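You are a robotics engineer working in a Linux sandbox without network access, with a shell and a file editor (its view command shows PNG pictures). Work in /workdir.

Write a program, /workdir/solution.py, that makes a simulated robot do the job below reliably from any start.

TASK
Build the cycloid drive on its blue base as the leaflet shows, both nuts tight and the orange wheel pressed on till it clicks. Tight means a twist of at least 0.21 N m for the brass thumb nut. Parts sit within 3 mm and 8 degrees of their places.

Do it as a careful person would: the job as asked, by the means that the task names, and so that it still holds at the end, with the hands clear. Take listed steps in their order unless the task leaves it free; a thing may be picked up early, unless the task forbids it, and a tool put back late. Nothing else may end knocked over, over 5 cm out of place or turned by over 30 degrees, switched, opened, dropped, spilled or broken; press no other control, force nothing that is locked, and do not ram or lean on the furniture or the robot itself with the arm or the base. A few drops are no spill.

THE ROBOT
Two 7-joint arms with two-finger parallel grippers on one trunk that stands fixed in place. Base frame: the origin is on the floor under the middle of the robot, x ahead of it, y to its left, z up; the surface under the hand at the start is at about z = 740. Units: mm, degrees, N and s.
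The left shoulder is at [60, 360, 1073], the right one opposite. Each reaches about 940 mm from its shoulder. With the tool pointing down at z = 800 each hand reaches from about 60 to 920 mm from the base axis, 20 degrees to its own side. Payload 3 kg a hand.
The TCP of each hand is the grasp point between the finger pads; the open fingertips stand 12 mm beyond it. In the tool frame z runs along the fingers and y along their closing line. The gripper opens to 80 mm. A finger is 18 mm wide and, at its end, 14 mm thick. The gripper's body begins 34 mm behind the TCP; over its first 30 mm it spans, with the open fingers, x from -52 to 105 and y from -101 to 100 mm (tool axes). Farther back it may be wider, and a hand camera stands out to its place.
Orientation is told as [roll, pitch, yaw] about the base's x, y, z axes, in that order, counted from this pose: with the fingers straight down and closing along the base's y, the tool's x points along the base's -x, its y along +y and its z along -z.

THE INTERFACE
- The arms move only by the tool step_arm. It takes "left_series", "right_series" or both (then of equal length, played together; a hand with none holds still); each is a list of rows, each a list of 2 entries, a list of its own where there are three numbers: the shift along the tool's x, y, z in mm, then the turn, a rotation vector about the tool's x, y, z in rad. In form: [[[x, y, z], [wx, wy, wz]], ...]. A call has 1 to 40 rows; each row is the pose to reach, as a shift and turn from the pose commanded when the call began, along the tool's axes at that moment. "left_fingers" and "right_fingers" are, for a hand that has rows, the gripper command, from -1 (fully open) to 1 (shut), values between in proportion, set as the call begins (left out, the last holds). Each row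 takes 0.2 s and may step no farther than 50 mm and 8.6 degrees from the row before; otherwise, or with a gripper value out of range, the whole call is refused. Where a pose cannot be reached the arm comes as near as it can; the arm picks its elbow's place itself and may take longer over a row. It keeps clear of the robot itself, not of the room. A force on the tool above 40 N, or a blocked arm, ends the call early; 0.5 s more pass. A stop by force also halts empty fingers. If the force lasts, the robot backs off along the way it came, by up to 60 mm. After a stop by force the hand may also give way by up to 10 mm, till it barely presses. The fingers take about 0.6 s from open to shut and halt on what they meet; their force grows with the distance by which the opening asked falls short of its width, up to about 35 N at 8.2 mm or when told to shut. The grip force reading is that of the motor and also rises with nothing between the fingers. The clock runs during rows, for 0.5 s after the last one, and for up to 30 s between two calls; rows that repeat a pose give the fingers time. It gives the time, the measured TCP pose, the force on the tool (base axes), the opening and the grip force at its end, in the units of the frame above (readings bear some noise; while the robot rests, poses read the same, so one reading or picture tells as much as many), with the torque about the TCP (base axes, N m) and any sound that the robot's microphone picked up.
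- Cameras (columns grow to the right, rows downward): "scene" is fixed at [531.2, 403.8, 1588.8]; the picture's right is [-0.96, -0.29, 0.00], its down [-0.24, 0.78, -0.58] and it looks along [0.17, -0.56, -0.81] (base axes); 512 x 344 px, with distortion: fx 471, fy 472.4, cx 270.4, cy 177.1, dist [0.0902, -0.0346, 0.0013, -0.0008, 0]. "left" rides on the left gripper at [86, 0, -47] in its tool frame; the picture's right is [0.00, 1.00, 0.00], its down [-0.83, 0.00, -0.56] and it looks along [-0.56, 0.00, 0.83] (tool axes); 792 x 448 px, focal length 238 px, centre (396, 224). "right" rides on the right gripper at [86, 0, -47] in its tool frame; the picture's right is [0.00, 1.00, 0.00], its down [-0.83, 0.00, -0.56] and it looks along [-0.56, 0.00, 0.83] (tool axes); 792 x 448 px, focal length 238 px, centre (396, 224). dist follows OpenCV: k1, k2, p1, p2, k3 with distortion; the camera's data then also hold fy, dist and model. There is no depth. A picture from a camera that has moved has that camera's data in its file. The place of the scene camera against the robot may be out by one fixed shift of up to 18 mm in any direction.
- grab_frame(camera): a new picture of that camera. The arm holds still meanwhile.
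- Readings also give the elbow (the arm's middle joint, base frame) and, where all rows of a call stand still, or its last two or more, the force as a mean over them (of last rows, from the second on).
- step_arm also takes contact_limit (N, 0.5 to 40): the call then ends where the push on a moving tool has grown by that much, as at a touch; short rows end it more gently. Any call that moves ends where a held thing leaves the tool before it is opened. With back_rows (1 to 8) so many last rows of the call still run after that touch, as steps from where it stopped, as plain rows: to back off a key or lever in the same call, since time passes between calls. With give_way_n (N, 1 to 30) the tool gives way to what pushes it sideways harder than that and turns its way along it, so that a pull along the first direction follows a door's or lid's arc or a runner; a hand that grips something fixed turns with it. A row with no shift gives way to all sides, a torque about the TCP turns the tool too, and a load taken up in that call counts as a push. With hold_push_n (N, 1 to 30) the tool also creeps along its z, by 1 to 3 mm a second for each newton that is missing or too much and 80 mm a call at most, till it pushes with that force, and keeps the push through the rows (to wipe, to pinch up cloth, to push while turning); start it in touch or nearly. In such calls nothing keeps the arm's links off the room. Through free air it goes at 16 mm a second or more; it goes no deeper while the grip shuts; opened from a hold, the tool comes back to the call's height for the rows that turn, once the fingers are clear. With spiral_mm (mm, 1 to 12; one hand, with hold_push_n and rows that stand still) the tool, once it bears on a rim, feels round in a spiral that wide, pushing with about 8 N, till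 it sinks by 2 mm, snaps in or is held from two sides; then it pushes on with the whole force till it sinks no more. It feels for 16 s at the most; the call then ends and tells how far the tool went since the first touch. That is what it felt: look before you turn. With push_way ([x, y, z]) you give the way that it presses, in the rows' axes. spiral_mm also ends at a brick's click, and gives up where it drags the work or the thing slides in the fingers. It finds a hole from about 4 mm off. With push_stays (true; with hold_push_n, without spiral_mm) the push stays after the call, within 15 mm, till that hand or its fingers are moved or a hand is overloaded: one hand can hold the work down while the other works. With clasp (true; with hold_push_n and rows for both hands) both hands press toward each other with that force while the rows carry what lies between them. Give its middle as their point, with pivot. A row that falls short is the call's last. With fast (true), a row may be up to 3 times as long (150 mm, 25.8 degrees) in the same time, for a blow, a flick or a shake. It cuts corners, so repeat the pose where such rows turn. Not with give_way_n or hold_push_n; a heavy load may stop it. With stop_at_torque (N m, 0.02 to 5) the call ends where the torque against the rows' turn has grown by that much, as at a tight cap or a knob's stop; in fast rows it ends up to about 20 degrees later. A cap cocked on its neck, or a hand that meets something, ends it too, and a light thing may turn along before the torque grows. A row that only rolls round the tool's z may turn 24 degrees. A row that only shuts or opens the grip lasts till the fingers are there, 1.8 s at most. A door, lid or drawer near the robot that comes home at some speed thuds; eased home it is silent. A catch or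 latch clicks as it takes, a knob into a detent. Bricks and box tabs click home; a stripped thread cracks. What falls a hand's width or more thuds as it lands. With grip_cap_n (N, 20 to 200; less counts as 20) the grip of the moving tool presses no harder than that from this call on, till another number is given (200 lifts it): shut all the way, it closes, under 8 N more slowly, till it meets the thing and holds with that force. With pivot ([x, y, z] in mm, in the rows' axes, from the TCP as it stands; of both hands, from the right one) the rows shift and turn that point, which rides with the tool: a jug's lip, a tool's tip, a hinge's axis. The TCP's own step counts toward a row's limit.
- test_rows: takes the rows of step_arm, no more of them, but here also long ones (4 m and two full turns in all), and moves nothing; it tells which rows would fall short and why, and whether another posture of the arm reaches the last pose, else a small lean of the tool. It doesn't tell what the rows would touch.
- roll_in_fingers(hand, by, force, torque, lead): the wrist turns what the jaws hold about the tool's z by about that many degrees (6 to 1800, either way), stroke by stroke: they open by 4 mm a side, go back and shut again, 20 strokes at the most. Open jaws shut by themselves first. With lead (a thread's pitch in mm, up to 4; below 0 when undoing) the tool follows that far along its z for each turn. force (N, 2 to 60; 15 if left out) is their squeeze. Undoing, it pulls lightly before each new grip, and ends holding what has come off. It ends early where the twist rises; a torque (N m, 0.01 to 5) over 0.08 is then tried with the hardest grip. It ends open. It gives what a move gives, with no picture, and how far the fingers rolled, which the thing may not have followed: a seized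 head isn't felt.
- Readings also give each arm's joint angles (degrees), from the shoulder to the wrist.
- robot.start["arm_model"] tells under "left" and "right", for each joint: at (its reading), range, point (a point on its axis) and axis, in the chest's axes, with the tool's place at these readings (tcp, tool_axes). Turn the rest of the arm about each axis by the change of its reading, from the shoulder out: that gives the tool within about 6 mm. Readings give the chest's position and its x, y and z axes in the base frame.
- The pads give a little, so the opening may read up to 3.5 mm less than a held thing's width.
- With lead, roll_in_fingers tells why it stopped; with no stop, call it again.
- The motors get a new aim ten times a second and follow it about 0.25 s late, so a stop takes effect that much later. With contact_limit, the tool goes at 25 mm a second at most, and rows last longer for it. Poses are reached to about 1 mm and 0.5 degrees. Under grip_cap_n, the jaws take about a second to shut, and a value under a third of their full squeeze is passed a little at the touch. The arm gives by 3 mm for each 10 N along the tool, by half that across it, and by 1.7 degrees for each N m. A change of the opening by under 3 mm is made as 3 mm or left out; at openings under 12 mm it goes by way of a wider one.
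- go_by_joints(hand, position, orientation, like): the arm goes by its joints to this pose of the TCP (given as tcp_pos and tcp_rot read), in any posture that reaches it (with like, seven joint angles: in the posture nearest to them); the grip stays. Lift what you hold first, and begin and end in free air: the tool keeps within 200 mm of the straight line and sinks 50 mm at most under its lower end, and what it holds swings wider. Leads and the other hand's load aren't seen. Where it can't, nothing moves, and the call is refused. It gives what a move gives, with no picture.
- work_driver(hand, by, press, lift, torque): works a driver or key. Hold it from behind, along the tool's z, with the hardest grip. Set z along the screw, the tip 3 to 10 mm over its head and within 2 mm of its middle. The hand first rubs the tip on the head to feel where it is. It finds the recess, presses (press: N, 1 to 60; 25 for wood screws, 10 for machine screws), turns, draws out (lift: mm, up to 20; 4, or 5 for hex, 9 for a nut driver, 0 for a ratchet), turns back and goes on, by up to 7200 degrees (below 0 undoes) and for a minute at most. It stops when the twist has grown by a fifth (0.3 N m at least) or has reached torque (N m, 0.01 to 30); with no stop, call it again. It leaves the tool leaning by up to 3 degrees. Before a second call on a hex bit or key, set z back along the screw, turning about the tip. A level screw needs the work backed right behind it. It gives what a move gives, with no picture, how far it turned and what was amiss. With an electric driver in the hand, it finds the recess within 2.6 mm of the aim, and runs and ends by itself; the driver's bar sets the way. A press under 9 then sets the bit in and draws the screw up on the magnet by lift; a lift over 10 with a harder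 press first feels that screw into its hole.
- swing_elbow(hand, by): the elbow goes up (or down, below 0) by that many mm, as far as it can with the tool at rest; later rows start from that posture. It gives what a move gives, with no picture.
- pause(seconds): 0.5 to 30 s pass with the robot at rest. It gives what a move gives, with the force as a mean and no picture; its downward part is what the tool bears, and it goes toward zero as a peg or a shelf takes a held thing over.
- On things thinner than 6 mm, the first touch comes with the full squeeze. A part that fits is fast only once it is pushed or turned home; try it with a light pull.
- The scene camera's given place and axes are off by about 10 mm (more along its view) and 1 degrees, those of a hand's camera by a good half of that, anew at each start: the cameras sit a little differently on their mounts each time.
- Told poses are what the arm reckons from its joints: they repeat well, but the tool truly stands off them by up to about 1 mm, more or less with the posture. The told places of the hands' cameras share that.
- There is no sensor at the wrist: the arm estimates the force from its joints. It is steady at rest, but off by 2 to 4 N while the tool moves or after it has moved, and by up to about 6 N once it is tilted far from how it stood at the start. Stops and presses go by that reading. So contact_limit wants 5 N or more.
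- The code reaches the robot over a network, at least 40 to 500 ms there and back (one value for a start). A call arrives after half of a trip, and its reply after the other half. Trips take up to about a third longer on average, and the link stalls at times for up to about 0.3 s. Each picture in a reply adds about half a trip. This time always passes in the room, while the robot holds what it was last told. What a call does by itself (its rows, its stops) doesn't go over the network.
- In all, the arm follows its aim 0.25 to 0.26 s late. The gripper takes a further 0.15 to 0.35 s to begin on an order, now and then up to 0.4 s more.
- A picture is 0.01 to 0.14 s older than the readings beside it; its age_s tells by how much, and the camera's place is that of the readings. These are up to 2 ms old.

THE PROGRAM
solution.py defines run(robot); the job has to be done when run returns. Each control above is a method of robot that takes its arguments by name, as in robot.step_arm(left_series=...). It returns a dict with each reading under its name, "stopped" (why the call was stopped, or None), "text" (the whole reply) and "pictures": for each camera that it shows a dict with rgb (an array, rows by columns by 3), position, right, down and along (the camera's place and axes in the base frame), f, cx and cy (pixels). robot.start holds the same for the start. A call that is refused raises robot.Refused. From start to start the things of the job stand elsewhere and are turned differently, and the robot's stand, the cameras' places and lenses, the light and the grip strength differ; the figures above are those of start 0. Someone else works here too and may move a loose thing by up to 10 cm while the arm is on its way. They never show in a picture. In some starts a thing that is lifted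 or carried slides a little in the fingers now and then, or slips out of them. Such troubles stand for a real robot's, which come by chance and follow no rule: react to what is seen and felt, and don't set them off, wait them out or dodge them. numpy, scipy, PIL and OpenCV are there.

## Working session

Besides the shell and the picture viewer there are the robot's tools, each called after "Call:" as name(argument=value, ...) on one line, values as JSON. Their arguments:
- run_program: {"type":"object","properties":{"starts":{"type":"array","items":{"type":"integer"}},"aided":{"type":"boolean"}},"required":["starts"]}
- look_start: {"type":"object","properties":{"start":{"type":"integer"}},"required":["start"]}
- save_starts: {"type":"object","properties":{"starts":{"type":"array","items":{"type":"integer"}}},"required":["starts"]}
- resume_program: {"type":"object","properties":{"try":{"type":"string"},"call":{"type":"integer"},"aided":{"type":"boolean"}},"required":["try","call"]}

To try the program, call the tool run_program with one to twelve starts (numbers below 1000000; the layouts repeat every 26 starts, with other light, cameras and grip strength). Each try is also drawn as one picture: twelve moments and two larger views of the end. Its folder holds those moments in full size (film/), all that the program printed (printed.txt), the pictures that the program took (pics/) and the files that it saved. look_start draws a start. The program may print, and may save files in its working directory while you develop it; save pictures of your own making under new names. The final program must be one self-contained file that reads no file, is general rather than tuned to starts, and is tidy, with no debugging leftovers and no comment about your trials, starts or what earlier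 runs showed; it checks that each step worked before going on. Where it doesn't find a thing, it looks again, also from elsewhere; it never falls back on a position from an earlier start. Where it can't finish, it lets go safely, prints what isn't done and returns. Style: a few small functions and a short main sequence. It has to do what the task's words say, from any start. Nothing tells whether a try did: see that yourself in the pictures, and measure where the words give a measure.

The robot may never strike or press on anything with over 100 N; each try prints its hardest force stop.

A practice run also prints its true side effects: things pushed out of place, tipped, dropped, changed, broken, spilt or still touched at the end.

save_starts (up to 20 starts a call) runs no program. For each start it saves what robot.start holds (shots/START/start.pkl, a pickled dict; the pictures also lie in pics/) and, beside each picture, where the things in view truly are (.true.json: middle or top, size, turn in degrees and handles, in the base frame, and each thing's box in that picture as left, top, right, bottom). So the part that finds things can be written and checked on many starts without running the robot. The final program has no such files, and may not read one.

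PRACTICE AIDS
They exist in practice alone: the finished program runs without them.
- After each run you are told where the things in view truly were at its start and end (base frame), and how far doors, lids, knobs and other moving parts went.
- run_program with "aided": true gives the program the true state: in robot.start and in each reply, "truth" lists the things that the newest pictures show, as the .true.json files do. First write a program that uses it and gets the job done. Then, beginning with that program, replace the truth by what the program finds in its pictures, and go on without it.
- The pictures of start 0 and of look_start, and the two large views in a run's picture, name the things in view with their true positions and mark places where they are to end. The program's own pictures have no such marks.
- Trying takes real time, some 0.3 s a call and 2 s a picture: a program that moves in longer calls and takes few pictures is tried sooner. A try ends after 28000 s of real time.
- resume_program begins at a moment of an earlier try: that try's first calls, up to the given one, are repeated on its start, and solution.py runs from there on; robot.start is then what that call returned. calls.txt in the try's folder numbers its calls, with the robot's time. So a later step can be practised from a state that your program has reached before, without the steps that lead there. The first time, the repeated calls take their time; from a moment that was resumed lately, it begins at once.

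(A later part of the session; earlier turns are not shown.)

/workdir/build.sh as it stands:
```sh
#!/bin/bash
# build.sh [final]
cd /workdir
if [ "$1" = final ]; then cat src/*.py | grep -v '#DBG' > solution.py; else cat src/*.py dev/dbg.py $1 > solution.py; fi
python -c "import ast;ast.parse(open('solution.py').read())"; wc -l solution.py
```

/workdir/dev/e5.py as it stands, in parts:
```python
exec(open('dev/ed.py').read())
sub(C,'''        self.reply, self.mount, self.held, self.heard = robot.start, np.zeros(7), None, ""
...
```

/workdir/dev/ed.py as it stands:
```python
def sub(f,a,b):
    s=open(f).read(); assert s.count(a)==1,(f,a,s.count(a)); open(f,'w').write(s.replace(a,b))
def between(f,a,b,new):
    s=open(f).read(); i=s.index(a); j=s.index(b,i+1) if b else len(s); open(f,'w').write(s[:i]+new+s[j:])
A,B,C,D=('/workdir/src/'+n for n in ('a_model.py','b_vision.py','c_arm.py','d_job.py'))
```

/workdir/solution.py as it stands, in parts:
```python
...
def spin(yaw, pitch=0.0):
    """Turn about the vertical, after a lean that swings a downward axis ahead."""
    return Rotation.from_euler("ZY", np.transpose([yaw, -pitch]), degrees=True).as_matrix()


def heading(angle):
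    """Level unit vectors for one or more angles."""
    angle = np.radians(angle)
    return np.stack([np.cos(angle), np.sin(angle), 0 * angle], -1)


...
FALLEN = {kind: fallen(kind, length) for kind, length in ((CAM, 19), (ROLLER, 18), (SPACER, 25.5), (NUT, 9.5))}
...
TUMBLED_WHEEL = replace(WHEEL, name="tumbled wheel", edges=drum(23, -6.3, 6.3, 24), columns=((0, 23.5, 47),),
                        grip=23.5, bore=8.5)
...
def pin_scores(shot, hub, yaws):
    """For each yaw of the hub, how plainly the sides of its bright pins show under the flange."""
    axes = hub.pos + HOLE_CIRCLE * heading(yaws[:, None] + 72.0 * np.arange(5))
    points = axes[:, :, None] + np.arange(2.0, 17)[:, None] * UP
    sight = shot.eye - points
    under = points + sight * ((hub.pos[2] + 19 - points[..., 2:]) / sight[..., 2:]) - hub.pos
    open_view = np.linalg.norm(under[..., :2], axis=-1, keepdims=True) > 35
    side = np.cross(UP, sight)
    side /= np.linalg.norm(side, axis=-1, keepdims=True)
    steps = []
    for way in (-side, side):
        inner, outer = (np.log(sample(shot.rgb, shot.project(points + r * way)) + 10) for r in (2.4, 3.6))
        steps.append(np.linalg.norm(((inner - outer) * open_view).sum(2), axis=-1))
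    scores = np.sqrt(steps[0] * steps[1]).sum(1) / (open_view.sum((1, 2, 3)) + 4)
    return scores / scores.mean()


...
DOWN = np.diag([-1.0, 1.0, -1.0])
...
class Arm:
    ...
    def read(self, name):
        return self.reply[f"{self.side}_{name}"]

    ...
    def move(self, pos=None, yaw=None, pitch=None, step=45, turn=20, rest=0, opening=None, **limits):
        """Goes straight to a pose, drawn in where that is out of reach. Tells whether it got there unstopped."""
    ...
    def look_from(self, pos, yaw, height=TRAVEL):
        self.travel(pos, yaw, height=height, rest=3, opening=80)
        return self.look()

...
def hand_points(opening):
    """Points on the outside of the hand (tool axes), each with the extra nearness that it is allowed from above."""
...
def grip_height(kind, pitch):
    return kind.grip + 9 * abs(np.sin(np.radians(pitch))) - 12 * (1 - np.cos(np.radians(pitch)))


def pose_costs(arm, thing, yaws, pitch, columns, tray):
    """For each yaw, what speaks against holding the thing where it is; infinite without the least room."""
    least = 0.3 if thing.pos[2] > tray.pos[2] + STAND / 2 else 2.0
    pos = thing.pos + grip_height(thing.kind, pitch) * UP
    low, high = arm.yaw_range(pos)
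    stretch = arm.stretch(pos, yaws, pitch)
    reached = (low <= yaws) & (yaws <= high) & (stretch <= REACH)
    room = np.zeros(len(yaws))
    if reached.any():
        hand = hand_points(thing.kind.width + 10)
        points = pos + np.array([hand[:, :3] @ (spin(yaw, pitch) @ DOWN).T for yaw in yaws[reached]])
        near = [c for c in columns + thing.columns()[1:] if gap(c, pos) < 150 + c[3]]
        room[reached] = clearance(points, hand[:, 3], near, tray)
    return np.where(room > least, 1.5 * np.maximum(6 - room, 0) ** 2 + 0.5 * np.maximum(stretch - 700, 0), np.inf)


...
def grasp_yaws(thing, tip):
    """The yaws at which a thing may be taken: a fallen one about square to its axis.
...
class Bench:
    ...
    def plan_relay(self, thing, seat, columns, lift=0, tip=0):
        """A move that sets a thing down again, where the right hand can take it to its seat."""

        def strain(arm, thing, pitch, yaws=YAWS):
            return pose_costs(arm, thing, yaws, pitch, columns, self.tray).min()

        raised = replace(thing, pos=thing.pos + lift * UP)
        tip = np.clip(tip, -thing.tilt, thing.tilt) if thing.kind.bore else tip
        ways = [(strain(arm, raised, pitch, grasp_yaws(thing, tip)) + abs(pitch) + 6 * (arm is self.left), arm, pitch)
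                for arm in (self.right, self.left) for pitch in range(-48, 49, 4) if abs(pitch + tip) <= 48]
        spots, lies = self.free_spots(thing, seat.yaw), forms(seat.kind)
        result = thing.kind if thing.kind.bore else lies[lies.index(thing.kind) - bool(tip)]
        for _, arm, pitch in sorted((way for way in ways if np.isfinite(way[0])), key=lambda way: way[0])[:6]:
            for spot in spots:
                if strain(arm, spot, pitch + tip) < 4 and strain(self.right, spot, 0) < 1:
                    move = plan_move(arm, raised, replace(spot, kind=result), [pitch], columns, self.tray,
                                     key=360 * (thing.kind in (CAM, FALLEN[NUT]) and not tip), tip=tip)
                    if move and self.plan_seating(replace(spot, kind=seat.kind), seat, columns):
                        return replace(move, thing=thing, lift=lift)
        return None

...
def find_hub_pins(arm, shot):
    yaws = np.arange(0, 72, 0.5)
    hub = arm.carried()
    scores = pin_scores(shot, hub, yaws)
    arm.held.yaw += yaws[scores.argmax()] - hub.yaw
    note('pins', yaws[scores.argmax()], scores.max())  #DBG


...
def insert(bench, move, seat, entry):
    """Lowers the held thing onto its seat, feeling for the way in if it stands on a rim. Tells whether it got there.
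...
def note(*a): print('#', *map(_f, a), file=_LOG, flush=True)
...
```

```bash
cd /workdir && sed -n 290,560p src/d_job.py; cat dev/x10.py
```

```text
        arm.held.yaw += seen.yaw - thing.yaw


def tool_pose(arm, goal, near_yaw):
    """The TCP's place and the yaw that put the held thing at its goal."""
    key = goal.kind.key
    yaw = near_yaw + (wrap(goal.yaw - arm.held.yaw - near_yaw, key) if key else 0)
    return goal.pos - spin(yaw) @ arm.held.pos, yaw


def set_down(bench, arm, spot, yaw, pitch):
    """Stands the held thing on the tray. A great change of pitch tips it over."""
    pos, tip = spot.pos - spin(yaw) @ arm.held.pos, pitch - arm.pitch
    arm.travel(pos, yaw, pitch)
    arm.move(pos + (35 if spot.kind.bore else 14) * UP, step=35)
    arm.move(pos - 1.5 * UP, step=4, contact_limit=6)
    bench.loose.append(replace(spot, yaw=yaw + 180 * (tip > 0) if abs(tip) > 45 else arm.carried().yaw))
    arm.release(spot.kind.width)
    if spot.kind.bore:
        arm.move(arm.aim - 25 * arm.aim_rot[:, 2], step=10)
    arm.rise()


def put_back(bench):
    """Takes the held thing back to where it came from."""
    move = bench.last_pick
    move.arm.rise(step=15)
    set_down(bench, move.arm, move.thing, move.pick_yaw, move.pitch)


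def clear_base(bench, seat):
    """Moves a thing that has dropped onto the base to the tray, where it comes to lie level."""
    thing = bench.find_dropped(seat.kind)
    if not thing:
        return
    bench.loose.append(thing)
    moves = (planner(thing, seat, bench.columns(thing)) for planner in bench.relays(thing.kind))
    move = next(filter(None, moves), None)
    note('clear', move and (move.arm.side, move.thing, move.goal.pos, move.pitch, move.pick_yaw, move.place_yaw, move.cost, move.lift, move.tip))  #DBG
    if move:
        hover(bench, move)
        pick(bench, move)
        set_down(bench, move.arm, move.goal, move.place_yaw, move.pitch + move.tip)


def fetch(bench, seat):
    """Brings a thing for the seat into the right hand, by way of a nearer place if need be. Gives that last move."""
    surveys = 0
    for _ in range(16):
        goal = bench.in_place(seat)
        move = bench.plan(goal)
        note('plan', move and (move.arm.side, move.thing, move.goal.pos, move.pitch, move.pick_yaw, move.place_yaw, move.cost, move.lift, move.tip))  #DBG
        if not move and surveys == 2:
            break
        if not move:
            bench.survey([seat.kind])
            if bench.unseen(seat.kind):
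                clear_base(bench, goal)
            surveys += 1
        elif look_closely(bench, move):
            pick(bench, move)
            if move.goal is goal:
                return move
            set_down(bench, move.arm, move.goal, move.place_yaw, move.pitch + move.tip)
    raise Trouble(f"no {seat.kind.name} is to be found where a hand can take it")


def insert(bench, move, seat, entry):
    """Lowers the held thing onto its seat, feeling for the way in if it stands on a rim. Tells whether it got there.

    entry is the height over the plate at which its foot may first touch.
    """
    arm, kind = move.arm, seat.kind
    arm.travel(bench.in_place(seat).pos, move.place_yaw, move.pitch, rest=2)
    shot = arm.look()
    check_hold(arm, shot)
    if not bench.see_base(shot):
        return False
    nudge = {CAM: 12, DISC: 3, HUB: 2.5, BRIDGE: 0.8}.get(kind, 0)
    for k in (0, 1, -1, 2, -2, 3, -3) if nudge else (0, 0):
        goal = replace(seat, yaw=seat.yaw + k * nudge)
        if kind is CAM:
            goal.pos = THROW * heading(goal.yaw)
        pos, yaw = tool_pose(arm, bench.in_place(goal), move.place_yaw)
        arm.move(pos + (entry + 6 - seat.pos[2]) * UP, yaw, step=25, turn=6, rest=2)
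        arm.move(pos - UP, step=4, contact_limit=8)
        left, before = arm.pos[2] - pos[2], np.inf
        while 1.5 < left < before - 1:
            left, before = arm.press(8, rows=4) - pos[2], left
        if left > 2 and k == 0:
            left = arm.press(9, spiral_mm=3) - pos[2]
        note('insert', k, left, arm.pos - pos)  #DBG
        if left <= 2:
            return True
        arm.rise(pos[2] + entry + 6 - seat.pos[2], 10)
    return False


def seated(bench, seat):
    """The thing on its seat, in the base's axes, if it shows there from above or else from another side."""
    arm = bench.right
    arm.rise(rest=2)
    for yaw in (None, 0, 70, -70):
        if yaw is not None:
            arm.travel(bench.in_place(seat).pos - 25 * heading(yaw), yaw, rest=2)
        shot = arm.look()
        bench.see_base(shot)
        goal = bench.in_place(seat)
        seen = refine(shot, goal, (1.5, 1.5, 0.2, 4) if seat.kind in (CAM, CAM_BEARING, DISC) else (0.3, 0.3, 2, 2))
        note('seated', seen, seen.pos - goal.pos, seen.yaw - goal.yaw)  #DBG
        if seen.score > 0.45 and np.linalg.norm(seen.pos - goal.pos) < 2:
            return Thing(seat.kind, (seen.pos - bench.base.pos) @ spin(bench.base.yaw), seen.yaw - bench.base.yaw)
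    return None


def mount(bench, kind, place, entry, yaw=0.0, stop=None, fasten=None):
    """Puts one part on its place on the base, and sees that it sits there.

    stop is the height to which the fingers bring it, if that isn't its last; fasten then does the rest.
    """
    seat = Thing(kind, np.array(place, float), yaw)
    brought = seat if stop is None else replace(seat, pos=np.r_[seat.pos[:2], stop])
    for _ in range(5):
        note('MOUNT', kind.name, seat.pos)  #DBG
        try:
            move = fetch(bench, brought)
            if not insert(bench, move, brought, entry):
                put_back(bench)
                continue
            if fasten:
                fasten(bench, seat)
            bench.right.release(kind.width)
            thing = seated(bench, seat) or (seat if fasten else None)
        except Slipped as why:
            print(f"Trying again: {why}.")
            for arm in (bench.left, bench.right):
                if not arm.parked:
                    arm.release(kind.width)
                    arm.rise()
            over_seat = gap(bench.right.pos, bench.in_place(seat).pos) < 20
            thing = seated(bench, seat) if over_seat and not fasten else None
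        if thing:
            bench.built.append(thing)
            return thing
        bench.loose = []
    raise Trouble(f"the {kind.name} does not go onto its place")


def turning_range(arm):
    """The yaws between which the hand can turn where it is."""
    low, high = arm.yaw_range(arm.aim)
    ends = []
    for way in (-2, 2):
        yaw = arm.yaw
        while low < yaw + way < high and arm.stretch(arm.aim, yaw + way, arm.pitch) < REACH:
            yaw += way
        ends.append(yaw)
    return ends


def stroke(arm, centre, start, end, **limits):
    """Grips the nut at one yaw, turns it toward the other and lets go. Gives the turn made and the twist borne."""
    arm.move(centre, start, turn=24)
    arm.fingers(0)
    if arm.read("opening") < NUT.width - 5:
        raise Slipped("the nut is not on its post")
    arm.move(centre - (start - end) / 360 * UP, end, **limits)
    twist = arm.read("wrist_torque")[2]
    arm.release(NUT.width)
    note('stroke', start, arm.yaw, twist - arm.read("wrist_torque")[2])  #DBG
    return start - arm.yaw, twist - arm.read("wrist_torque")[2]


def wring(arm, nut, centre, yaw, quick):
    """Turns the nut till the pads have slipped on it many times, and gives the greatest twist that it bore.

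    So many of the strokes are quick ones, which bite harder but drag the loose base: the hand follows it by sight.
    """
    twists, last = [], None
    for k in range(36):
        start = yaw + 40 - 5 * (k % 6)
        twist = stroke(arm, centre, start, start - 70, turn=24 if 4 <= len(twists) < 4 + quick else 7)[1]
        if twists or twist > 0.1:
            twists.append(twist)
            shot = arm.look()
            seen = refine(shot, search(shot, last or nut, 24, 0))
            note('follow', seen, seen.pos - (last or nut).pos)  #DBG
            note_truth(arm)  #DBG
            if seen.score > 0.6:
                centre, last = centre + seen.pos - (last or seen).pos, seen
        if len(twists) >= 10 and max(twists) > TIGHT + 0.04:
            break
    return max(twists, default=0)


def screw_down(bench, seat):
    """Runs the nut down its post, then wrings it tight; a weak grip needs quick strokes for that."""
    arm, nut = bench.right, bench.in_place(seat)
    low, high = turning_range(arm)
    quick = 5 if arm.read("finger_force") < 35 else 0
    lowest = nut.pos[2] + grip_height(NUT, arm.pitch) + 0.3
    centre, start, turned = arm.aim - UP, arm.yaw, 0.0
    arm.held = None
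    while turned < THREAD + 250:
        turn, _ = stroke(arm, centre, start, low, turn=24, stop_at_torque=0.3)
        if turn < start - low - 1 and turned + turn > THREAD - 150:
            break
        start, turned = high, turned + max(turn, 20)
        centre[2] = max(centre[2] - turn / 360, lowest)
    twist = wring(arm, nut, np.r_[centre[:2], lowest], (low + high) / 2, quick)
    if twist < TIGHT:
        raise Trouble("a nut does not come tight")
    print(f"The nut bore a twist of {twist:.2f} N m.")


def press_home(bench, seat):
    """Pushes the wheel on till it clicks, at need with the shut fingers on its top."""
    arm = bench.right
    arm.clicked = False
    arm.press(26, rows=6)
    if not arm.clicked:
        arm.release(WHEEL.width)
        top = bench.in_place(seat).at(z=14 + 12)
        arm.rise(top[2] + 8)
        arm.fingers(0)
        arm.move(top, step=3, contact_limit=8)
        arm.press(30, rows=8)
        arm.rise(top[2] + 8)
    if not arm.clicked:
        raise Trouble("the wheel does not click")


# ---------------------------------------------------------------- the job

def build(bench):
    bench.prepare()
    cam = mount(bench, CAM, (THROW, 0, 0), entry=23)
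    crank = bearing(mount(bench, CAM_BEARING, THROW * heading(bearing(cam.pos)), entry=23).pos)
    for angle in (0, 60, -60, 120, -120, 180):
        mount(bench, ROLLER, PIN_CIRCLE * heading(angle), entry=16)
    disc = mount(bench, DISC, THROW * heading(crank), entry=23, yaw=36 - crank / 5)
    mount(bench, HUB, (0, 0, 2), entry=19, yaw=disc.yaw)
    for y in (POST_SPAN, -POST_SPAN):
        mount(bench, SPACER, (0, y, 0), entry=43)
    mount(bench, BRIDGE, (0, 0, 25.5), entry=52, yaw=90)
    mount(bench, TOP_BEARING, (0, 0, 28.5), entry=52, stop=32.5)
    for y in (-POST_SPAN, POST_SPAN):
        mount(bench, NUT, (0, y, 33.5), entry=43, stop=39.5, fasten=screw_down)
    mount(bench, WHEEL, (0, 0, 41), entry=52, stop=42, fasten=press_home)


def run(robot):
    bench = Bench(robot)
    try:
        build(bench)
        print("The drive is built.")
    except (Trouble, Slipped, robot.Refused) as why:
        undone = ", ".join(kind.name for kind in PARTS if bench.missing(kind))
        print(f"Stopped: {why}. Not done: {undone}.")
    for arm in (bench.left, bench.right):
        with suppress(Trouble, Slipped, robot.Refused):
            if arm.held:
                put_back(bench)
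        with suppress(Trouble, Slipped, robot.Refused):
            arm.park()


# ---- tumbling trials
def tell(tag, kind):
    note(tag, [(x['centre'], x['tilt']) for x in _N[1] or [] if kind.name in x['name']])
_lc = look_closely
def look_closely(bench, move):
    r = _lc(bench, move); tell('TRUE', HUB if move.thing.kind in forms(HUB) else WHEEL); return r
def build(bench):
    bench.prepare(); arm = bench.right
    rng = np.random.default_rng(int(abs(bench.base.pos[0] * 1000)))
    for kind, n in ((WHEEL, 3), (HUB, 3)):
      for k in range(n + 1):
        seat = Thing(kind, np.array([0, 0, 42. if kind is WHEEL else 2.]))
        note('PLAY', kind.name)
        try:
            move = fetch(bench, seat); arm.look(); tell('LIES held', kind)
            put_back(bench); thing = bench.loose[-1]
            if k == n: break
            _pm = plan_move; liked = rng.uniform(-90, 150)
            globals()['plan_move'] = lambda *a, **k: _pm(*a, **{**k, 'liked_yaw': liked}) if k else _pm(*a)
            move = bench.plan_relay(thing, bench.in_place(seat), bench.columns(thing), tip=72) or bench.plan_relay(thing, bench.in_place(seat), bench.columns(thing), tip=-72)
            globals()['plan_move'] = _pm
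            if move:
                hover(bench, move); pick(bench, move)
                move.arm.travel(move.goal.pos, move.place_yaw, np.sign(move.tip) * rng.uniform(35, 75)); move.arm.move(move.goal.at(z=rng.uniform(100, 120)))
                move.arm.held = None; move.arm.fingers(70); arm.robot.pause(seconds=3); _N[0] += 1; move.arm.rise()
                move.arm.look_from(move.goal.pos, 0)
            tell('LIES', kind)
        except Slipped as why: note('SLIPPED', why); arm.release(60); arm.rise(); bench.left.release(32); bench.left.rise()
        except Trouble as why: note('SLIPPED', why); bench.loose = []; break
        bench.loose = []
```

```bash
cd /workdir && cat dev/tum.py && ls runs | tail -5 && python dev/tum.py 040 | cut -c1-220 | head -150
```

```text
import sys,re,glob
for f in sorted(glob.glob(f'/workdir/runs/{sys.argv[1]}*/log.txt')):
    print('==',f.split('/')[-2]); t=open(f).read(); out=''
    for l in t[t.find('# PLAY'):].split('\n'):
        if l.startswith('# PLAY') or l.startswith('# MOUNT'): print(out); out=l[7:12]
        m=re.match(r'# (LIES held|LIES|TRUE) \[(.*)\]',l)
        if m: out+={'LIES held':' H','LIES':' LIES','TRUE':'/'}[m[1]]+''.join(f'{x[1]}'+(str(x[0]).replace('.0','').replace(' ','') if m[1]=='LIES' else '') for x in eval('['+m[2]+']'))
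        m=re.match(r'# close <(\w)[^\[]*\[([^\]]*)\] (\S+) s(\S+)> \[(.*)\] (\S+)',l)
        if m: out+=f' {m[1].upper()}{m[4][1:]}@{float(m[6]):.0f}d{sum(float(x)**2 for x in m[5].split()[:2])**.5:.0f}'
        m=re.match(r'# plan (\w)\w+ <.*\] (\S+) \S+ \S+ \S+ (\S+) (\S+)$',l)
        if m: out+=f' |{m[1]}{m[2]}'+(f't{float(m[4]):.0f}' if float(m[4]) else '')+(f'^' if float(m[3]) else '')
        if l.startswith('# wheel hole'): out+=' h'+l[13:]
        if ' take ' in l: out+=' take'
        if 'passed its limit' in l: out+=' FORCE'
        if l.startswith(('# plan None','# faint','# SLIP','# clear')): out+=' '+{'p':'?','f':'faint'+l[l.rfind(' s'):],'S':l[2:],'c':l[2:40]}[l[2]]
    print(out)
038_start126
039_start118
040_start117
040_start122
040_start124
== 040_start117

wheel |r0 h-0.01 W.83@0d1/ take H take LIES
wheel ? faint s0.65> 87.38 |r-48t80 T.49@89d1/ take |r0 W.84@0d1/ |r0 h-0.02 W.92@0d1/ take H take LIES
wheel ? |r0 h0.67 T.89@0d0/ |r0 T.82@179d0/ |r-48t80 T.82@177d0/ take |r0 T.83@178d37/ |r32t-80 T.83@176d0/ take |r0 T.85@167d37/ |r0 T.84@171d0/ take |r0 T.82@177d1/ |r0 T.83@177d0/ take |r0 T.83@178d0/ |r32t-80 T.83@17
hub ? |r0 H.95@0d1/0 take H0 take LIES133[711,-506,768]
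hub ? faint s0.62> 135.32 |r-24t66 U.74@134d1/133 take |r0 L.32@86d76/133 ? faint s0.28> 39.71 ? take SLIPPED no hub is to be found where a hand can take it
== 040_start122

wheel |r0 h0.01 W.88@0d1/ take H take LIES
wheel ? faint s0.81> 87.45 |r-48t80 T.45@30d6/ |r0t30 T.46@33d1/ take SLIPPED the fingers did not shut on the tumbled wheel
wheel ? faint s0.72> 90.34 ? faint s0.70> 89.75 ? take SLIPPED no wheel is to be found where a hand can take it
hub ? |r0 H.96@0d0/0 take H0 take LIES133[664,-331,768]
hub ? faint s0.79> 134.09 |r-24t66 U.76@134d1/133 take |r0 L.57@63d46/65 |r-20t63 L.74@63d0/65 take |r0 H.91@0d1/0 |r0 H.00@0d0/0 take H0 take LIES133[684,-375,768]
hub ? faint s0.50> 133.75 |r-24t66 U.82@134d0/133 take |r0 U.82@121d65/120 |r20t-66 U.81@121d1/120 take |r0 L.65@63d55/64 |r16t-63 L.82@64d0/64 take |r0 H.91@0d2/0 |r0 H.00@0d1/0 take H0 take LIES133[679,-289,768]
hub ? faint s0.80> 134.74 |r-24t66 U.77@135d1/133 take |r0 L.60@63d42/64 |r-20t63 L.75@63d0/64 take |r0 H.90@0d1/0 |r0 H.00@0d0/0 take H0
== 040_start124

wheel |r0 h-0.00 W.81@0d0/ take H take LIES
wheel ? |r0 h0.72 T.84@0d2/ |r0 T.80@177d0/ |r0 T.80@180d0/ take |r0 T.81@173d1/ |r0 T.80@179d0/ take |r0 T.80@178d1/ |r0 T.80@175d1/ take |r0 T.80@179d0/ |r0 T.82@176d30/ |r8 T.81@179d0/ take |r0 T.80@176d0/ |r0 T.81@17
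hub ? |r0 H.99@0d0/0 take H0 take LIES133[713,-327,768]
hub ? faint s0.67> 133.82 |r-24t66 U.69@134d0/133 take |r0 U.43@135d72/133 |r-24t66 U.59@134d0/133 take |r0 U.73@134d62/133 |r-24t66 U.69@134d1/133 take |r0 L.73@65d46/65 |r-20t65 L.76@64d0/65 take |r0 H.83@0d2/0 |r0 H.9
hub ? faint s0.75> 133.22 |r-24t66 U.78@135d1/133 take |r0 L.64@65d47/65 |r-20t65 L.75@63d1/65 take |r0 H.83@0d2/0 |r0 H.98@0d1/0 take H0 take LIES133[709,-337,768]
hub ? faint s0.73> 134.29 |r-24t66 U.70@135d0/133 take |r0 L.68@65d46/65 |r-24t65 L.76@64d0/65 take |r0 H.83@0d2/0 |r0 H.98@0d1/0 take H1
```

```bash
cd /workdir && f=runs/040_start117/log.txt; n=$(grep -n "PLAY hub" $f | sed -n 2p | cut -d: -f1); sed -n "$n,\$p" $f | grep -v "hole" | cut -c1-200 | head -70; ls runs/040_start117 runs/040_start117/film | head -40
```

```text
# PLAY hub
# plan None
379 678.7 r travel 5 {'fast': 1, 'fingers': -1.0} [681.6, -434.6, 902.4] [-0.1, 0.2, -0.2] F [1.7, -0.5, -0.2] Tz 0.06 o 80.1 0.1 
380 shot 78 look_from 
# new <bridge [ 639.83 -275.47  756.41] -89.8 s0.96> <lobed disc [ 843.1  -450.14  746.41] 13.4 s0.97> <wheel [ 722.8  -420.17  746.41] 0.0 s0.92> <top bearing [ 652.88 -395.05  746.41] 0.0 s1.00> <ca
381 683.0 r travel 9 {'fast': 1, 'fingers': -1.0} [680.1, -113.9, 902.9] [-0.1, 0.2, -0.2] F [1.7, 0.8, -0.2] Tz 0.17 o 80.1 0.1 
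382 shot 79 look_from 
# new <nut [630.07 -99.88 746.41] 0.0 s0.97> <cam bearing [634.7  -40.27 746.41] 0.0 s1.00> <roller [ 845.85 -138.8   746.41] 0.0 s1.00> <spacer [734.22 -34.96 746.41] 0.0 s1.00>
383 686.4 r travel 6 {'fast': 1, 'fingers': -1.0} [626.0, -274.7, 902.2] [0.1, 0.0, 0.1] F [0.3, 2.1, -2.8] Tz 0.01 o 80.1 0.0 
384 shot 80 look_from 
385 690.2 r travel 7 {'fast': 1, 'fingers': -1.0} [796.4, -424.4, 901.8] [0.1, 0.1, 70.1] F [2.5, 1.0, -1.6] Tz 0.02 o 80.1 0.1 
386 shot 81 look_from 
387 694.2 r travel 10 {'fast': 1, 'fingers': -1.0} [765.4, -124.3, 902.2] [0.3, 0.1, -60.1] F [1.2, 0.3, -1.6] Tz 0.07 o 80.1 0.0 
388 shot 82 look_from 
389 699.9 r travel 15 {'fast': 1, 'fingers': -1.0} [796.8, -424.3, 902.8] [0.0, 0.0, 170.1] F [0.0, -1.1, -1.5] Tz 0.0 o 80.1 0.1 
390 shot 83 look_from 
391 703.8 r travel 9 {'fast': 1, 'fingers': -1.0} [765.3, -124.4, 901.9] [0.0, -0.1, 170.0] F [-0.9, 1.8, 0.5] Tz -0.04 o 80.1 0.1 
392 shot 84 look_from 
# rim [ 714.4  -506.3   772.64] 135.32 0.62
# faint <upturned hub [ 706.25 -496.65  761.42] -3.3 s0.62> 135.32
# plan right <upturned hub [ 706.25 -496.65  761.42] -3.3 s0.62> [ 653.62 -489.76  746.41] -24 168.00 160.00 30.60 0 66.00
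393 710.1 r travel 7 {'fast': 1, 'fingers': 0.6} [706.1, -496.8, 901.3] [0.0, 24.0, 168.1] F [2.1, 1.8, -1.3] Tz 0.02 o 16.1 0.1 
394 711.5 r hover 3  [706.1, -497.0, 864.4] [0.1, 24.0, 168.1] F [0.9, 2.2, -1.8] Tz -0.09 o 16.1 0.1 
395 712.6 r rise 1  [706.1, -496.4, 901.9] [0.1, 24.0, 168.1] F [0.8, 2.0, -1.8] Tz 0.02 o 16.1 0.0 
396 716.5 r travel 15 {'fast': 1, 'fingers': -1.0} [715.9, -514.6, 902.7] [0.1, 0.1, -62.2] F [-2.0, 0.5, -0.8] Tz 0.09 o 80.1 0.0 
397 shot 85 look_from 
398 719.3 r travel 8 {'fast': 1, 'fingers': -1.0} [722.5, -484.0, 901.9] [-0.1, -0.1, 38.3] F [-0.3, -1.0, -0.7] Tz 0.14 o 80.1 0.0 
399 shot 86 look_from 
400 722.1 r travel 8 {'fast': 1, 'fingers': -1.0} [690.9, -483.2, 902.3] [0.3, 0.1, 138.1] F [2.3, 1.1, 2.0] Tz 0.14 o 80.1 0.0 
401 shot 87 look_from 
402 724.3 r travel 2 {'fast': 1, 'fingers': 0.6} [705.7, -496.7, 901.9] [0.0, 24.1, 167.7] F [1.2, 1.7, -0.1] Tz 0.11 o 15.6 0.1 
403 725.7 r hover 3  [706.3, -497.0, 864.3] [0.0, 24.1, 167.7] F [2.2, -0.2, -2.9] Tz 0.05 o 15.6 0.0 
# rim [ 714.62 -505.86  771.52] 133.80 0.74
# close <upturned hub [ 707.47 -496.05  760.51] -4.4 s0.74> [ 1.21  0.6  -0.91] 133.80
# TRUE [([711.0, -506.0, 768.0], 133)]
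404 729.4 r pick 4  [707.6, -495.6, 831.4] [0.0, 24.1, 167.8] F [0.8, 1.8, -0.7] Tz 0.01 o 15.6 0.0 
405 731.6 r pick 7 {'contact': 9} [707.5, -496.7, 805.6] [0.1, 24.2, 168.3] F [0.3, -0.4, 1.8] Tz 0.14 o 15.9 0.8 
406 733.0 r take 1 {'fingers': 1.0} [707.5, -495.6, 804.8] [-0.3, 24.1, 168.2] F [-0.3, 0.8, 1.4] Tz 0.08 o 4.9 32.7 
407 734.7 r rise 4  [707.0, -496.2, 901.6] [-0.4, 24.0, 168.1] F [2.0, 2.0, -0.4] Tz -0.11 o 4.9 33.0 
408 736.5 r travel 4 {'fast': 1} [653.1, -489.4, 901.0] [0.0, -41.8, 160.2] F [-0.6, -1.1, -1.0] Tz 0.05 o 4.9 33.3 
409 737.9 r set_down 3  [653.5, -489.8, 825.7] [-0.3, -42.2, 160.4] F [-0.2, -0.7, 2.7] Tz 0.02 o 4.9 32.8 
410 740.6 r set_down 10 {'contact': 6} [654.2, -489.3, 802.1] [-0.3, -42.2, 160.4] F [-0.3, -1.3, -0.6] Tz 0.06 o 4.9 33.5 ["stopped in row 9 (right hand): the force on the tool changed by as much as 
411 742.0 r release 1 {'fingers': 0.65} [652.8, -489.6, 802.4] [-0.2, -42.3, 160.4] F [0.1, -1.7, -1.0] Tz 0.02 o 13.8 0.0 
412 743.4 r set_down 3  [668.6, -495.3, 820.2] [-0.2, -42.2, 160.3] F [-1.2, -1.0, -1.5] Tz -0.08 o 13.8 0.1 ['heard: thud']
413 744.8 r rise 3  [668.7, -495.4, 901.8] [-0.2, -42.0, 160.4] F [-1.6, -0.4, -1.4] Tz 0.04 o 13.8 0.1 
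# plan right <upturned hub [ 653.62 -489.76  746.41] 340.0 s0.00> [ 653.62 -489.76  746.41] 0 0.00 0.00 3.20 0 0.00
414 747.6 r travel 9 {'fast': 1, 'fingers': 0.6} [652.8, -490.5, 902.4] [0.3, -0.1, -0.3] F [0.8, -0.4, 1.2] Tz 0.07 o 16.9 0.2 
415 749.2 r hover 4  [653.1, -490.3, 849.2] [0.3, -0.1, 0.2] F [1.0, -0.2, -0.6] Tz 0.14 o 16.9 0.1 
416 750.4 r rise 2  [652.5, -490.1, 902.0] [0.1, 0.1, 0.2] F [0.8, 1.9, -1.8] Tz 0.04 o 16.9 0.0 
417 752.5 r travel 7 {'fast': 1, 'fingers': -1.0} [662.2, -507.2, 902.0] [0.1, 0.2, -62.2] F [0.8, 0.4, -1.5] Tz 0.07 o 80.1 0.1 
418 shot 88 look_from 
419 755.4 r travel 8 {'fast': 1, 'fingers': -1.0} [669.1, -477.9, 902.1] [0.0, 0.2, 37.8] F [-0.1, 0.5, -1.3] Tz 0.05 o 80.1 0.1 
420 shot 89 look_from 
421 758.2 r travel 8 {'fast': 1, 'fingers': -1.0} [639.0, -476.6, 901.8] [0.1, 0.0, 137.6] F [1.5, 1.4, -3.6] Tz 0.12 o 80.1 0.0 
422 shot 90 look_from 
423 760.9 r travel 7 {'fast': 1, 'fingers': 0.6} [653.1, -489.3, 901.8] [0.0, -0.1, -0.5] F [0.7, -0.4, -1.2] Tz 0.25 o 16.4 0.0 
424 762.5 r hover 4  [653.3, -489.5, 849.0] [0.0, -0.1, -0.1] F [-0.9, -0.5, -0.3] Tz 0.05 o 16.4 0.1 
# rim [ 692.58 -575.15  851.22] 85.95 0.32
# close <leaning hub [ 693.67 -554.23  811.71] -93.0 s0.32> [ 40.05 -64.47  65.3 ] 85.95
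# TRUE [([595.0, -442.0, 22.0], 133)]
# plan None
425 765.5 r rise 2  [653.0, -489.7, 901.6] [0.0, 0.0, -0.1] F [1.3, -1.4, -1.5] Tz 0.03 o 16.4 0.0 
426 767.3 r travel 5 {'fast': 1, 'fingers': -1.0} [681.2, -434.5, 902.2] [0.1, 0.0, 0.2] F [0.9, 0.6, -1.2] Tz 0.01 o 79.8 0.0 
427 shot 91 look_from 
# new <bridge [ 639.78 -275.1   756.41] -89.8 s0.96> <lobed disc [ 843.13 -449.97  746.41] 13.4 s0.97> <wheel [ 722.9  -420.1   746.41] 0.0 s0.92> <top bearing [ 652.88 -394.95  746.41] 0.0 s1.00> <ca
428 771.4 r travel 9 {'fast': 1, 'fingers': -1.0} [679.8, -114.7, 902.0] [0.0, -0.1, 0.0] F [1.9, 0.8, -2.2] Tz -0.04 o 79.8 0.0 
429 shot 92 look_from 
# new <nut [629.98 -99.81 746.41] 0.0 s0.98> <cam bearing [634.54 -40.13 746.41] 0.0 s0.99> <roller [ 845.95 -138.6   746.41] 0.0 s1.00> <spacer [734.25 -34.74 746.41] 0.0 s1.00>
430 775.4 r travel 6 {'fast': 1, 'fingers': -1.0} [625.4, -274.9, 902.1] [0.0, -0.1, 0.0] F [-0.1, 0.2, 1.2] Tz 0.02 o 79.8 0.1 
431 shot 93 look_from 
runs/040_start117:
calls.txt
film
film.png
log.txt
pics
printed.txt
shots.pkl
solution.py

runs/040_start117/film:
00_0s.png
01_34s.png
02_72s.png
03_100s.png
04_151s.png
05_192s.png
06_274s.png
07_342s.png
08_470s.png
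09_582s.png
10_758s.png
11_812s.png
```

```bash
cd /workdir && diff src_034/d_job.py src/d_job.py | cut -c1-170 | head -120; diff src_034/c_arm.py src/c_arm.py | cut -c1-170
```

```text
100c100
<         for form in reversed(forms(kind)[:2]):
---
>         for form in filter(None, (FALLEN.get(kind), kind)):
104a105,108
>         if kind in (HUB, WHEEL) and self.unseen(kind):
>             thing = find_tumbled(shots, kind, self.tray, self.tray.pos, TRAY_HALF + 30)
>             note('faint', thing, thing.tilt)  #DBG
>             self.loose += [thing] if thing.tilt and thing.score > 0.3 else []
111c115
<         found = [t for shot, form, z in product(shots, forms(kind)[:2], range(0, 54, 3))
---
>         found = [t for shot, form, z in product(shots, filter(None, (kind, FALLEN.get(kind))), range(0, 54, 3))
166a171
>         tip = np.clip(tip, -thing.tilt, thing.tilt) if thing.kind.bore else tip
168c173
<                 for arm in (self.right, self.left) for pitch in range(-44, 45, 4) if abs(pitch + tip) <= 44]
---
>                 for arm in (self.right, self.left) for pitch in range(-48, 49, 4) if abs(pitch + tip) <= 48]
170c175
<         result = lies[lies.index(thing.kind) - bool(tip)]
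---
>         result = thing.kind if thing.kind.bore else lies[lies.index(thing.kind) - bool(tip)]
185c190,191
<             ways = {"tip": 72}, {"tip": -72}, {"lift": max(form.middle - 7, 2)}
---
>             tip = 80 if form is TUMBLED_WHEEL else 66 if form.bore else 72
>             ways = {"tip": tip}, {"tip": -tip}, {"lift": 0 if form.bore else max(form.middle - 7, 2)}
212,213c218,219
< def look_closely(bench, move):
<     """Hovers over the thing and finds it anew. Tells whether the move is still good."""
---
> def examine(bench, move):
>     """Hovers over the thing. Gives a picture, and the thing as it shows from near."""
215a222,226
>     if kind.bore:
>         yaws = np.mean(arm.yaw_range(thing.pos)) + [-100, 0, 100]
>         shots = [arm.look_from(thing.pos + 20 * heading(yaw), yaw) for yaw in yaws]
>         hover(bench, move)
>         return shots[1], find_tumbled(shots, HUB if kind in forms(HUB) else WHEEL, bench.tray, thing.pos, (100, 100))
224c235,245
<     note('close', seen, seen.pos - thing.pos)  #DBG
---
>     note('wheel hole', hole_shows(shot, seen.at(z=14), spin(0), TUMBLED_WHEEL.bore)) if kind is WHEEL else None  #DBG
>     if kind is WHEEL and hole_shows(shot, seen.at(z=14), spin(0), TUMBLED_WHEEL.bore) > 0.2:
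>         seen.kind = TUMBLED_WHEEL
>     return shot, seen
> 
> 
> def look_closely(bench, move):
>     """Finds the thing anew, and leaves the hand over it. Tells whether the move is still good."""
>     thing = move.thing
>     shot, seen = examine(bench, move)
>     note('close', seen, seen.pos - thing.pos, seen.tilt)  #DBG
229,231c250,254
<     turned = kind in (CAM, FALLEN[NUT]) and abs(wrap(seen.yaw - thing.yaw)) > 6
<     thing.kind, thing.pos, thing.yaw = seen.kind, seen.pos, seen.yaw
<     return not bench.spot(shot) and not turned and seen.kind is kind
---
>     turned = thing.kind in (CAM, FALLEN[NUT]) and abs(wrap(seen.yaw - thing.yaw)) > 6
>     tipped = spin(seen.yaw, seen.tilt)[:, 2] @ spin(thing.yaw, thing.tilt)[:, 2] < 0.99
>     same = seen.kind is thing.kind and gap(seen.pos, thing.pos) < 10 and not turned and not tipped
>     thing.kind, thing.pos, thing.yaw, thing.tilt = seen.kind, seen.pos, seen.yaw, seen.tilt
>     return not bench.spot(shot) and same
281c304
<     arm.move(pos + 14 * UP, step=35)
---
>     arm.move(pos + (35 if spot.kind.bore else 14) * UP, step=35)
284a308,309
>     if spot.kind.bore:
>         arm.move(arm.aim - 25 * arm.aim_rot[:, 2], step=10)
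215c215
<     A nut is tipped so that its top comes up; a roller that is only moved may be taken by its ends too.
---
>     A nut, hub or wheel is tipped so that its top comes up; a roller that is only moved may be taken by its ends too.
217c217
<     if thing.kind not in FALLEN.values():
---
>     if thing.kind not in FALLEN.values() and not thing.kind.bore:
219,221c219,222
<     nut, roller = thing.kind is FALLEN[NUT], thing.kind is FALLEN[ROLLER]
<     period = 360 if nut and tip else 90 if roller and not tip else 180
<     return YAWS[abs(wrap(YAWS - thing.yaw - 180 * (tip > 0), period)) < (7 if nut else 14)]
---
>     sided, roller = thing.kind is FALLEN[NUT] or thing.kind.bore, thing.kind is FALLEN[ROLLER]
>     period = 360 if sided and tip else 90 if roller and not tip else 180
>     slack = 7 / max(np.sin(np.radians(thing.tilt)), 0.2) if thing.kind.bore else 7 if sided else 14
>     return YAWS[abs(wrap(YAWS - thing.yaw - 180 * (tip > 0), period)) < slack]
```

```bash
cd /workdir && cp -r src src_040 && cat > /tmp/e.py <<'EOF'
exec(open('dev/ed.py').read())
sub(B, '''    scores = np.sqrt(steps[0] * steps[1]).sum(1) / (open_view.sum((1, 2, 3)) + 4)
    return scores / scores.mean()
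''', '''    return np.sqrt(steps[0] * steps[1]).sum(1) / (open_view.sum((1, 2, 3)) + 4)
''')
sub(D, "note('pins', yaws[scores.argmax()], scores.max())", "note('pins', yaws[scores.argmax()], scores.max() / (scores.mean() + 1e-9))")
sub(C, '''def pose_costs(''', '''def floor_room(kind, pitch):
    """The hand's room over the floor while the thing in its fingers stands there."""
    hand = hand_points(kind.width + 10)
    return grip_height(kind, pitch) + (hand[:, :3] @ (spin(0, pitch) @ DOWN)[2] + hand[:, 3]).min()


def pose_costs(''')
sub(C, "slack = 7 / max(np.sin(np.radians(thing.tilt)), 0.2) if", "slack = 7 / max(np.sin(np.radians(thing.tilt)) - 0.15, 0.01) if")
sub(D, '''        ways = [(strain(arm, raised, pitch, grasp_yaws(thing, tip)) + abs(pitch) + 6 * (arm is self.left), arm, pitch)
                for arm in (self.right, self.left) for pitch in range(-48, 49, 4) if abs(pitch + tip) <= 48]
''', '''        leans = {pitch: max(abs(pitch), abs(pitch + tip)) for pitch in range(-56, 57, 4)}
        ways = [(strain(arm, raised, pitch, grasp_yaws(thing, tip)) + lean + 6 * (arm is self.left), arm, pitch)
                for arm in (self.right, self.left) for pitch, lean in leans.items()
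                if lean <= (56 if thing.kind.bore else 44) and floor_room(thing.kind, pitch + tip) > 4.4]
''')
sub(D, '''            tip = 80 if form is TUMBLED_WHEEL else 66 if form.bore else 72
            ways = {"tip": tip}, {"tip": -tip}, {"lift": 0 if form.bore else max(form.middle - 7, 2)}
''', '''            ways = [{"tip": tip} for tip in ((88, -88, 66, -66) if form.bore else (72, -72))]
            ways.append({"lift": 0 if form.bore else max(form.middle - 7, 2)})
''')
sub(D, "arm.move(arm.aim - 25 * arm.aim_rot[:, 2], step=10)", "arm.move(arm.aim - 35 * arm.aim_rot[:, 2], step=10)")
sub(D, "arm.look_from(thing.pos + 20 * heading(yaw), yaw) for yaw in yaws]", "arm.look_from(thing.pos - 20 * heading(yaw), yaw) for yaw in yaws]")
EOF
python /tmp/e.py && ./build.sh dev/x10.py && python - <<'EOF'
import sys; sys.path.insert(0,'/workdir')
import solution as s
for k in (s.ROLLER, s.FALLEN[s.ROLLER], s.FALLEN[s.NUT], s.UPTURNED_NUT, s.FALLEN[s.TOP_BEARING], s.TUMBLED_WHEEL, s.UPTURNED_HUB, s.BRIDGE, s.TOP_BEARING, s.WHEEL, s.DISC):
    print(k.name, [ (p, round(s.floor_room(k,p),1)) for p in (-56,-48,-44,-40,-20,0,20,28,32,36,40,44)])
EOF
```

```text
1416 solution.py
roller [(-56, np.float64(1.7)), (-48, np.float64(11.3)), (-44, np.float64(12.5)), (-40, np.float64(12.5)), (-20, np.float64(12.5)), (0, np.float64(12.5)), (20, np.float64(12.5)), (28, np.float64(12.5)), (32, np.float64(8.4)), (36, np.float64(0.8)), (40, np.float64(-6.8)), (44, np.float64(-14.4))]
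fallen roller [(-56, np.float64(-4.3)), (-48, np.float64(5.3)), (-44, np.float64(6.5)), (-40, np.float64(6.5)), (-20, np.float64(6.5)), (0, np.float64(6.5)), (20, np.float64(6.5)), (28, np.float64(6.5)), (32, np.float64(2.4)), (36, np.float64(-5.2)), (40, np.float64(-12.8)), (44, np.float64(-20.4))]
fallen nut [(-56, np.float64(-4.3)), (-48, np.float64(5.3)), (-44, np.float64(6.5)), (-40, np.float64(6.5)), (-20, np.float64(6.5)), (0, np.float64(6.5)), (20, np.float64(6.5)), (28, np.float64(6.5)), (32, np.float64(2.4)), (36, np.float64(-5.2)), (40, np.float64(-12.8)), (44, np.float64(-20.4))]
upturned nut [(-56, np.float64(-4.3)), (-48, np.float64(5.3)), (-44, np.float64(6.5)), (-40, np.float64(6.5)), (-20, np.float64(6.5)), (0, np.float64(6.5)), (20, np.float64(6.5)), (28, np.float64(6.5)), (32, np.float64(2.4)), (36, np.float64(-5.2)), (40, np.float64(-12.8)), (44, np.float64(-20.4))]
fallen top bearing [(-56, np.float64(-3.8)), (-48, np.float64(5.8)), (-44, np.float64(7.0)), (-40, np.float64(7.0)), (-20, np.float64(7.0)), (0, np.float64(7.0)), (20, np.float64(7.0)), (28, np.float64(7.0)), (32, np.float64(2.9)), (36, np.float64(-4.7)), (40, np.float64(-12.3)), (44, np.float64(-19.9))]
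tumbled wheel [(-56, np.float64(4.7)), (-48, np.float64(14.3)), (-44, np.float64(15.5)), (-40, np.float64(15.5)), (-20, np.float64(15.5)), (0, np.float64(15.5)), (20, np.float64(15.5)), (28, np.float64(15.5)), (32, np.float64(11.4)), (36, np.float64(3.8)), (40, np.float64(-3.8)), (44, np.float64(-11.4))]
upturned hub [(-56, np.float64(22.2)), (-48, np.float64(31.8)), (-44, np.float64(33.0)), (-40, np.float64(33.0)), (-20, np.float64(33.0)), (0, np.float64(33.0)), (20, np.float64(33.0)), (28, np.float64(33.0)), (32, np.float64(28.9)), (36, np.float64(21.3)), (40, np.float64(13.7)), (44, np.float64(6.1))]
bridge [(-56, np.float64(-5.8)), (-48, np.float64(3.8)), (-44, np.float64(5.0)), (-40, np.float64(5.0)), (-20, np.float64(5.0)), (0, np.float64(5.0)), (20, np.float64(5.0)), (28, np.float64(5.0)), (32, np.float64(0.9)), (36, np.float64(-6.7)), (40, np.float64(-14.3)), (44, np.float64(-21.9))]
top bearing [(-56, np.float64(-5.3)), (-48, np.float64(4.3)), (-44, np.float64(5.5)), (-40, np.float64(5.5)), (-20, np.float64(5.5)), (0, np.float64(5.5)), (20, np.float64(5.5)), (28, np.float64(5.5)), (32, np.float64(1.4)), (36, np.float64(-6.2)), (40, np.float64(-13.8)), (44, np.float64(-21.4))]
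wheel [(-56, np.float64(-4.8)), (-48, np.float64(4.8)), (-44, np.float64(6.0)), (-40, np.float64(6.0)), (-20, np.float64(6.0)), (0, np.float64(6.0)), (20, np.float64(6.0)), (28, np.float64(6.0)), (32, np.float64(1.9)), (36, np.float64(-5.7)), (40, np.float64(-13.3)), (44, np.float64(-20.9))]
lobed disc [(-56, np.float64(3.2)), (-48, np.float64(12.8)), (-44, np.float64(14.0)), (-40, np.float64(14.0)), (-20, np.float64(14.0)), (0, np.float64(14.0)), (20, np.float64(14.0)), (28, np.float64(14.0)), (32, np.float64(9.9)), (36, np.float64(2.3)), (40, np.float64(-5.3)), (44, np.float64(-12.9))]
```

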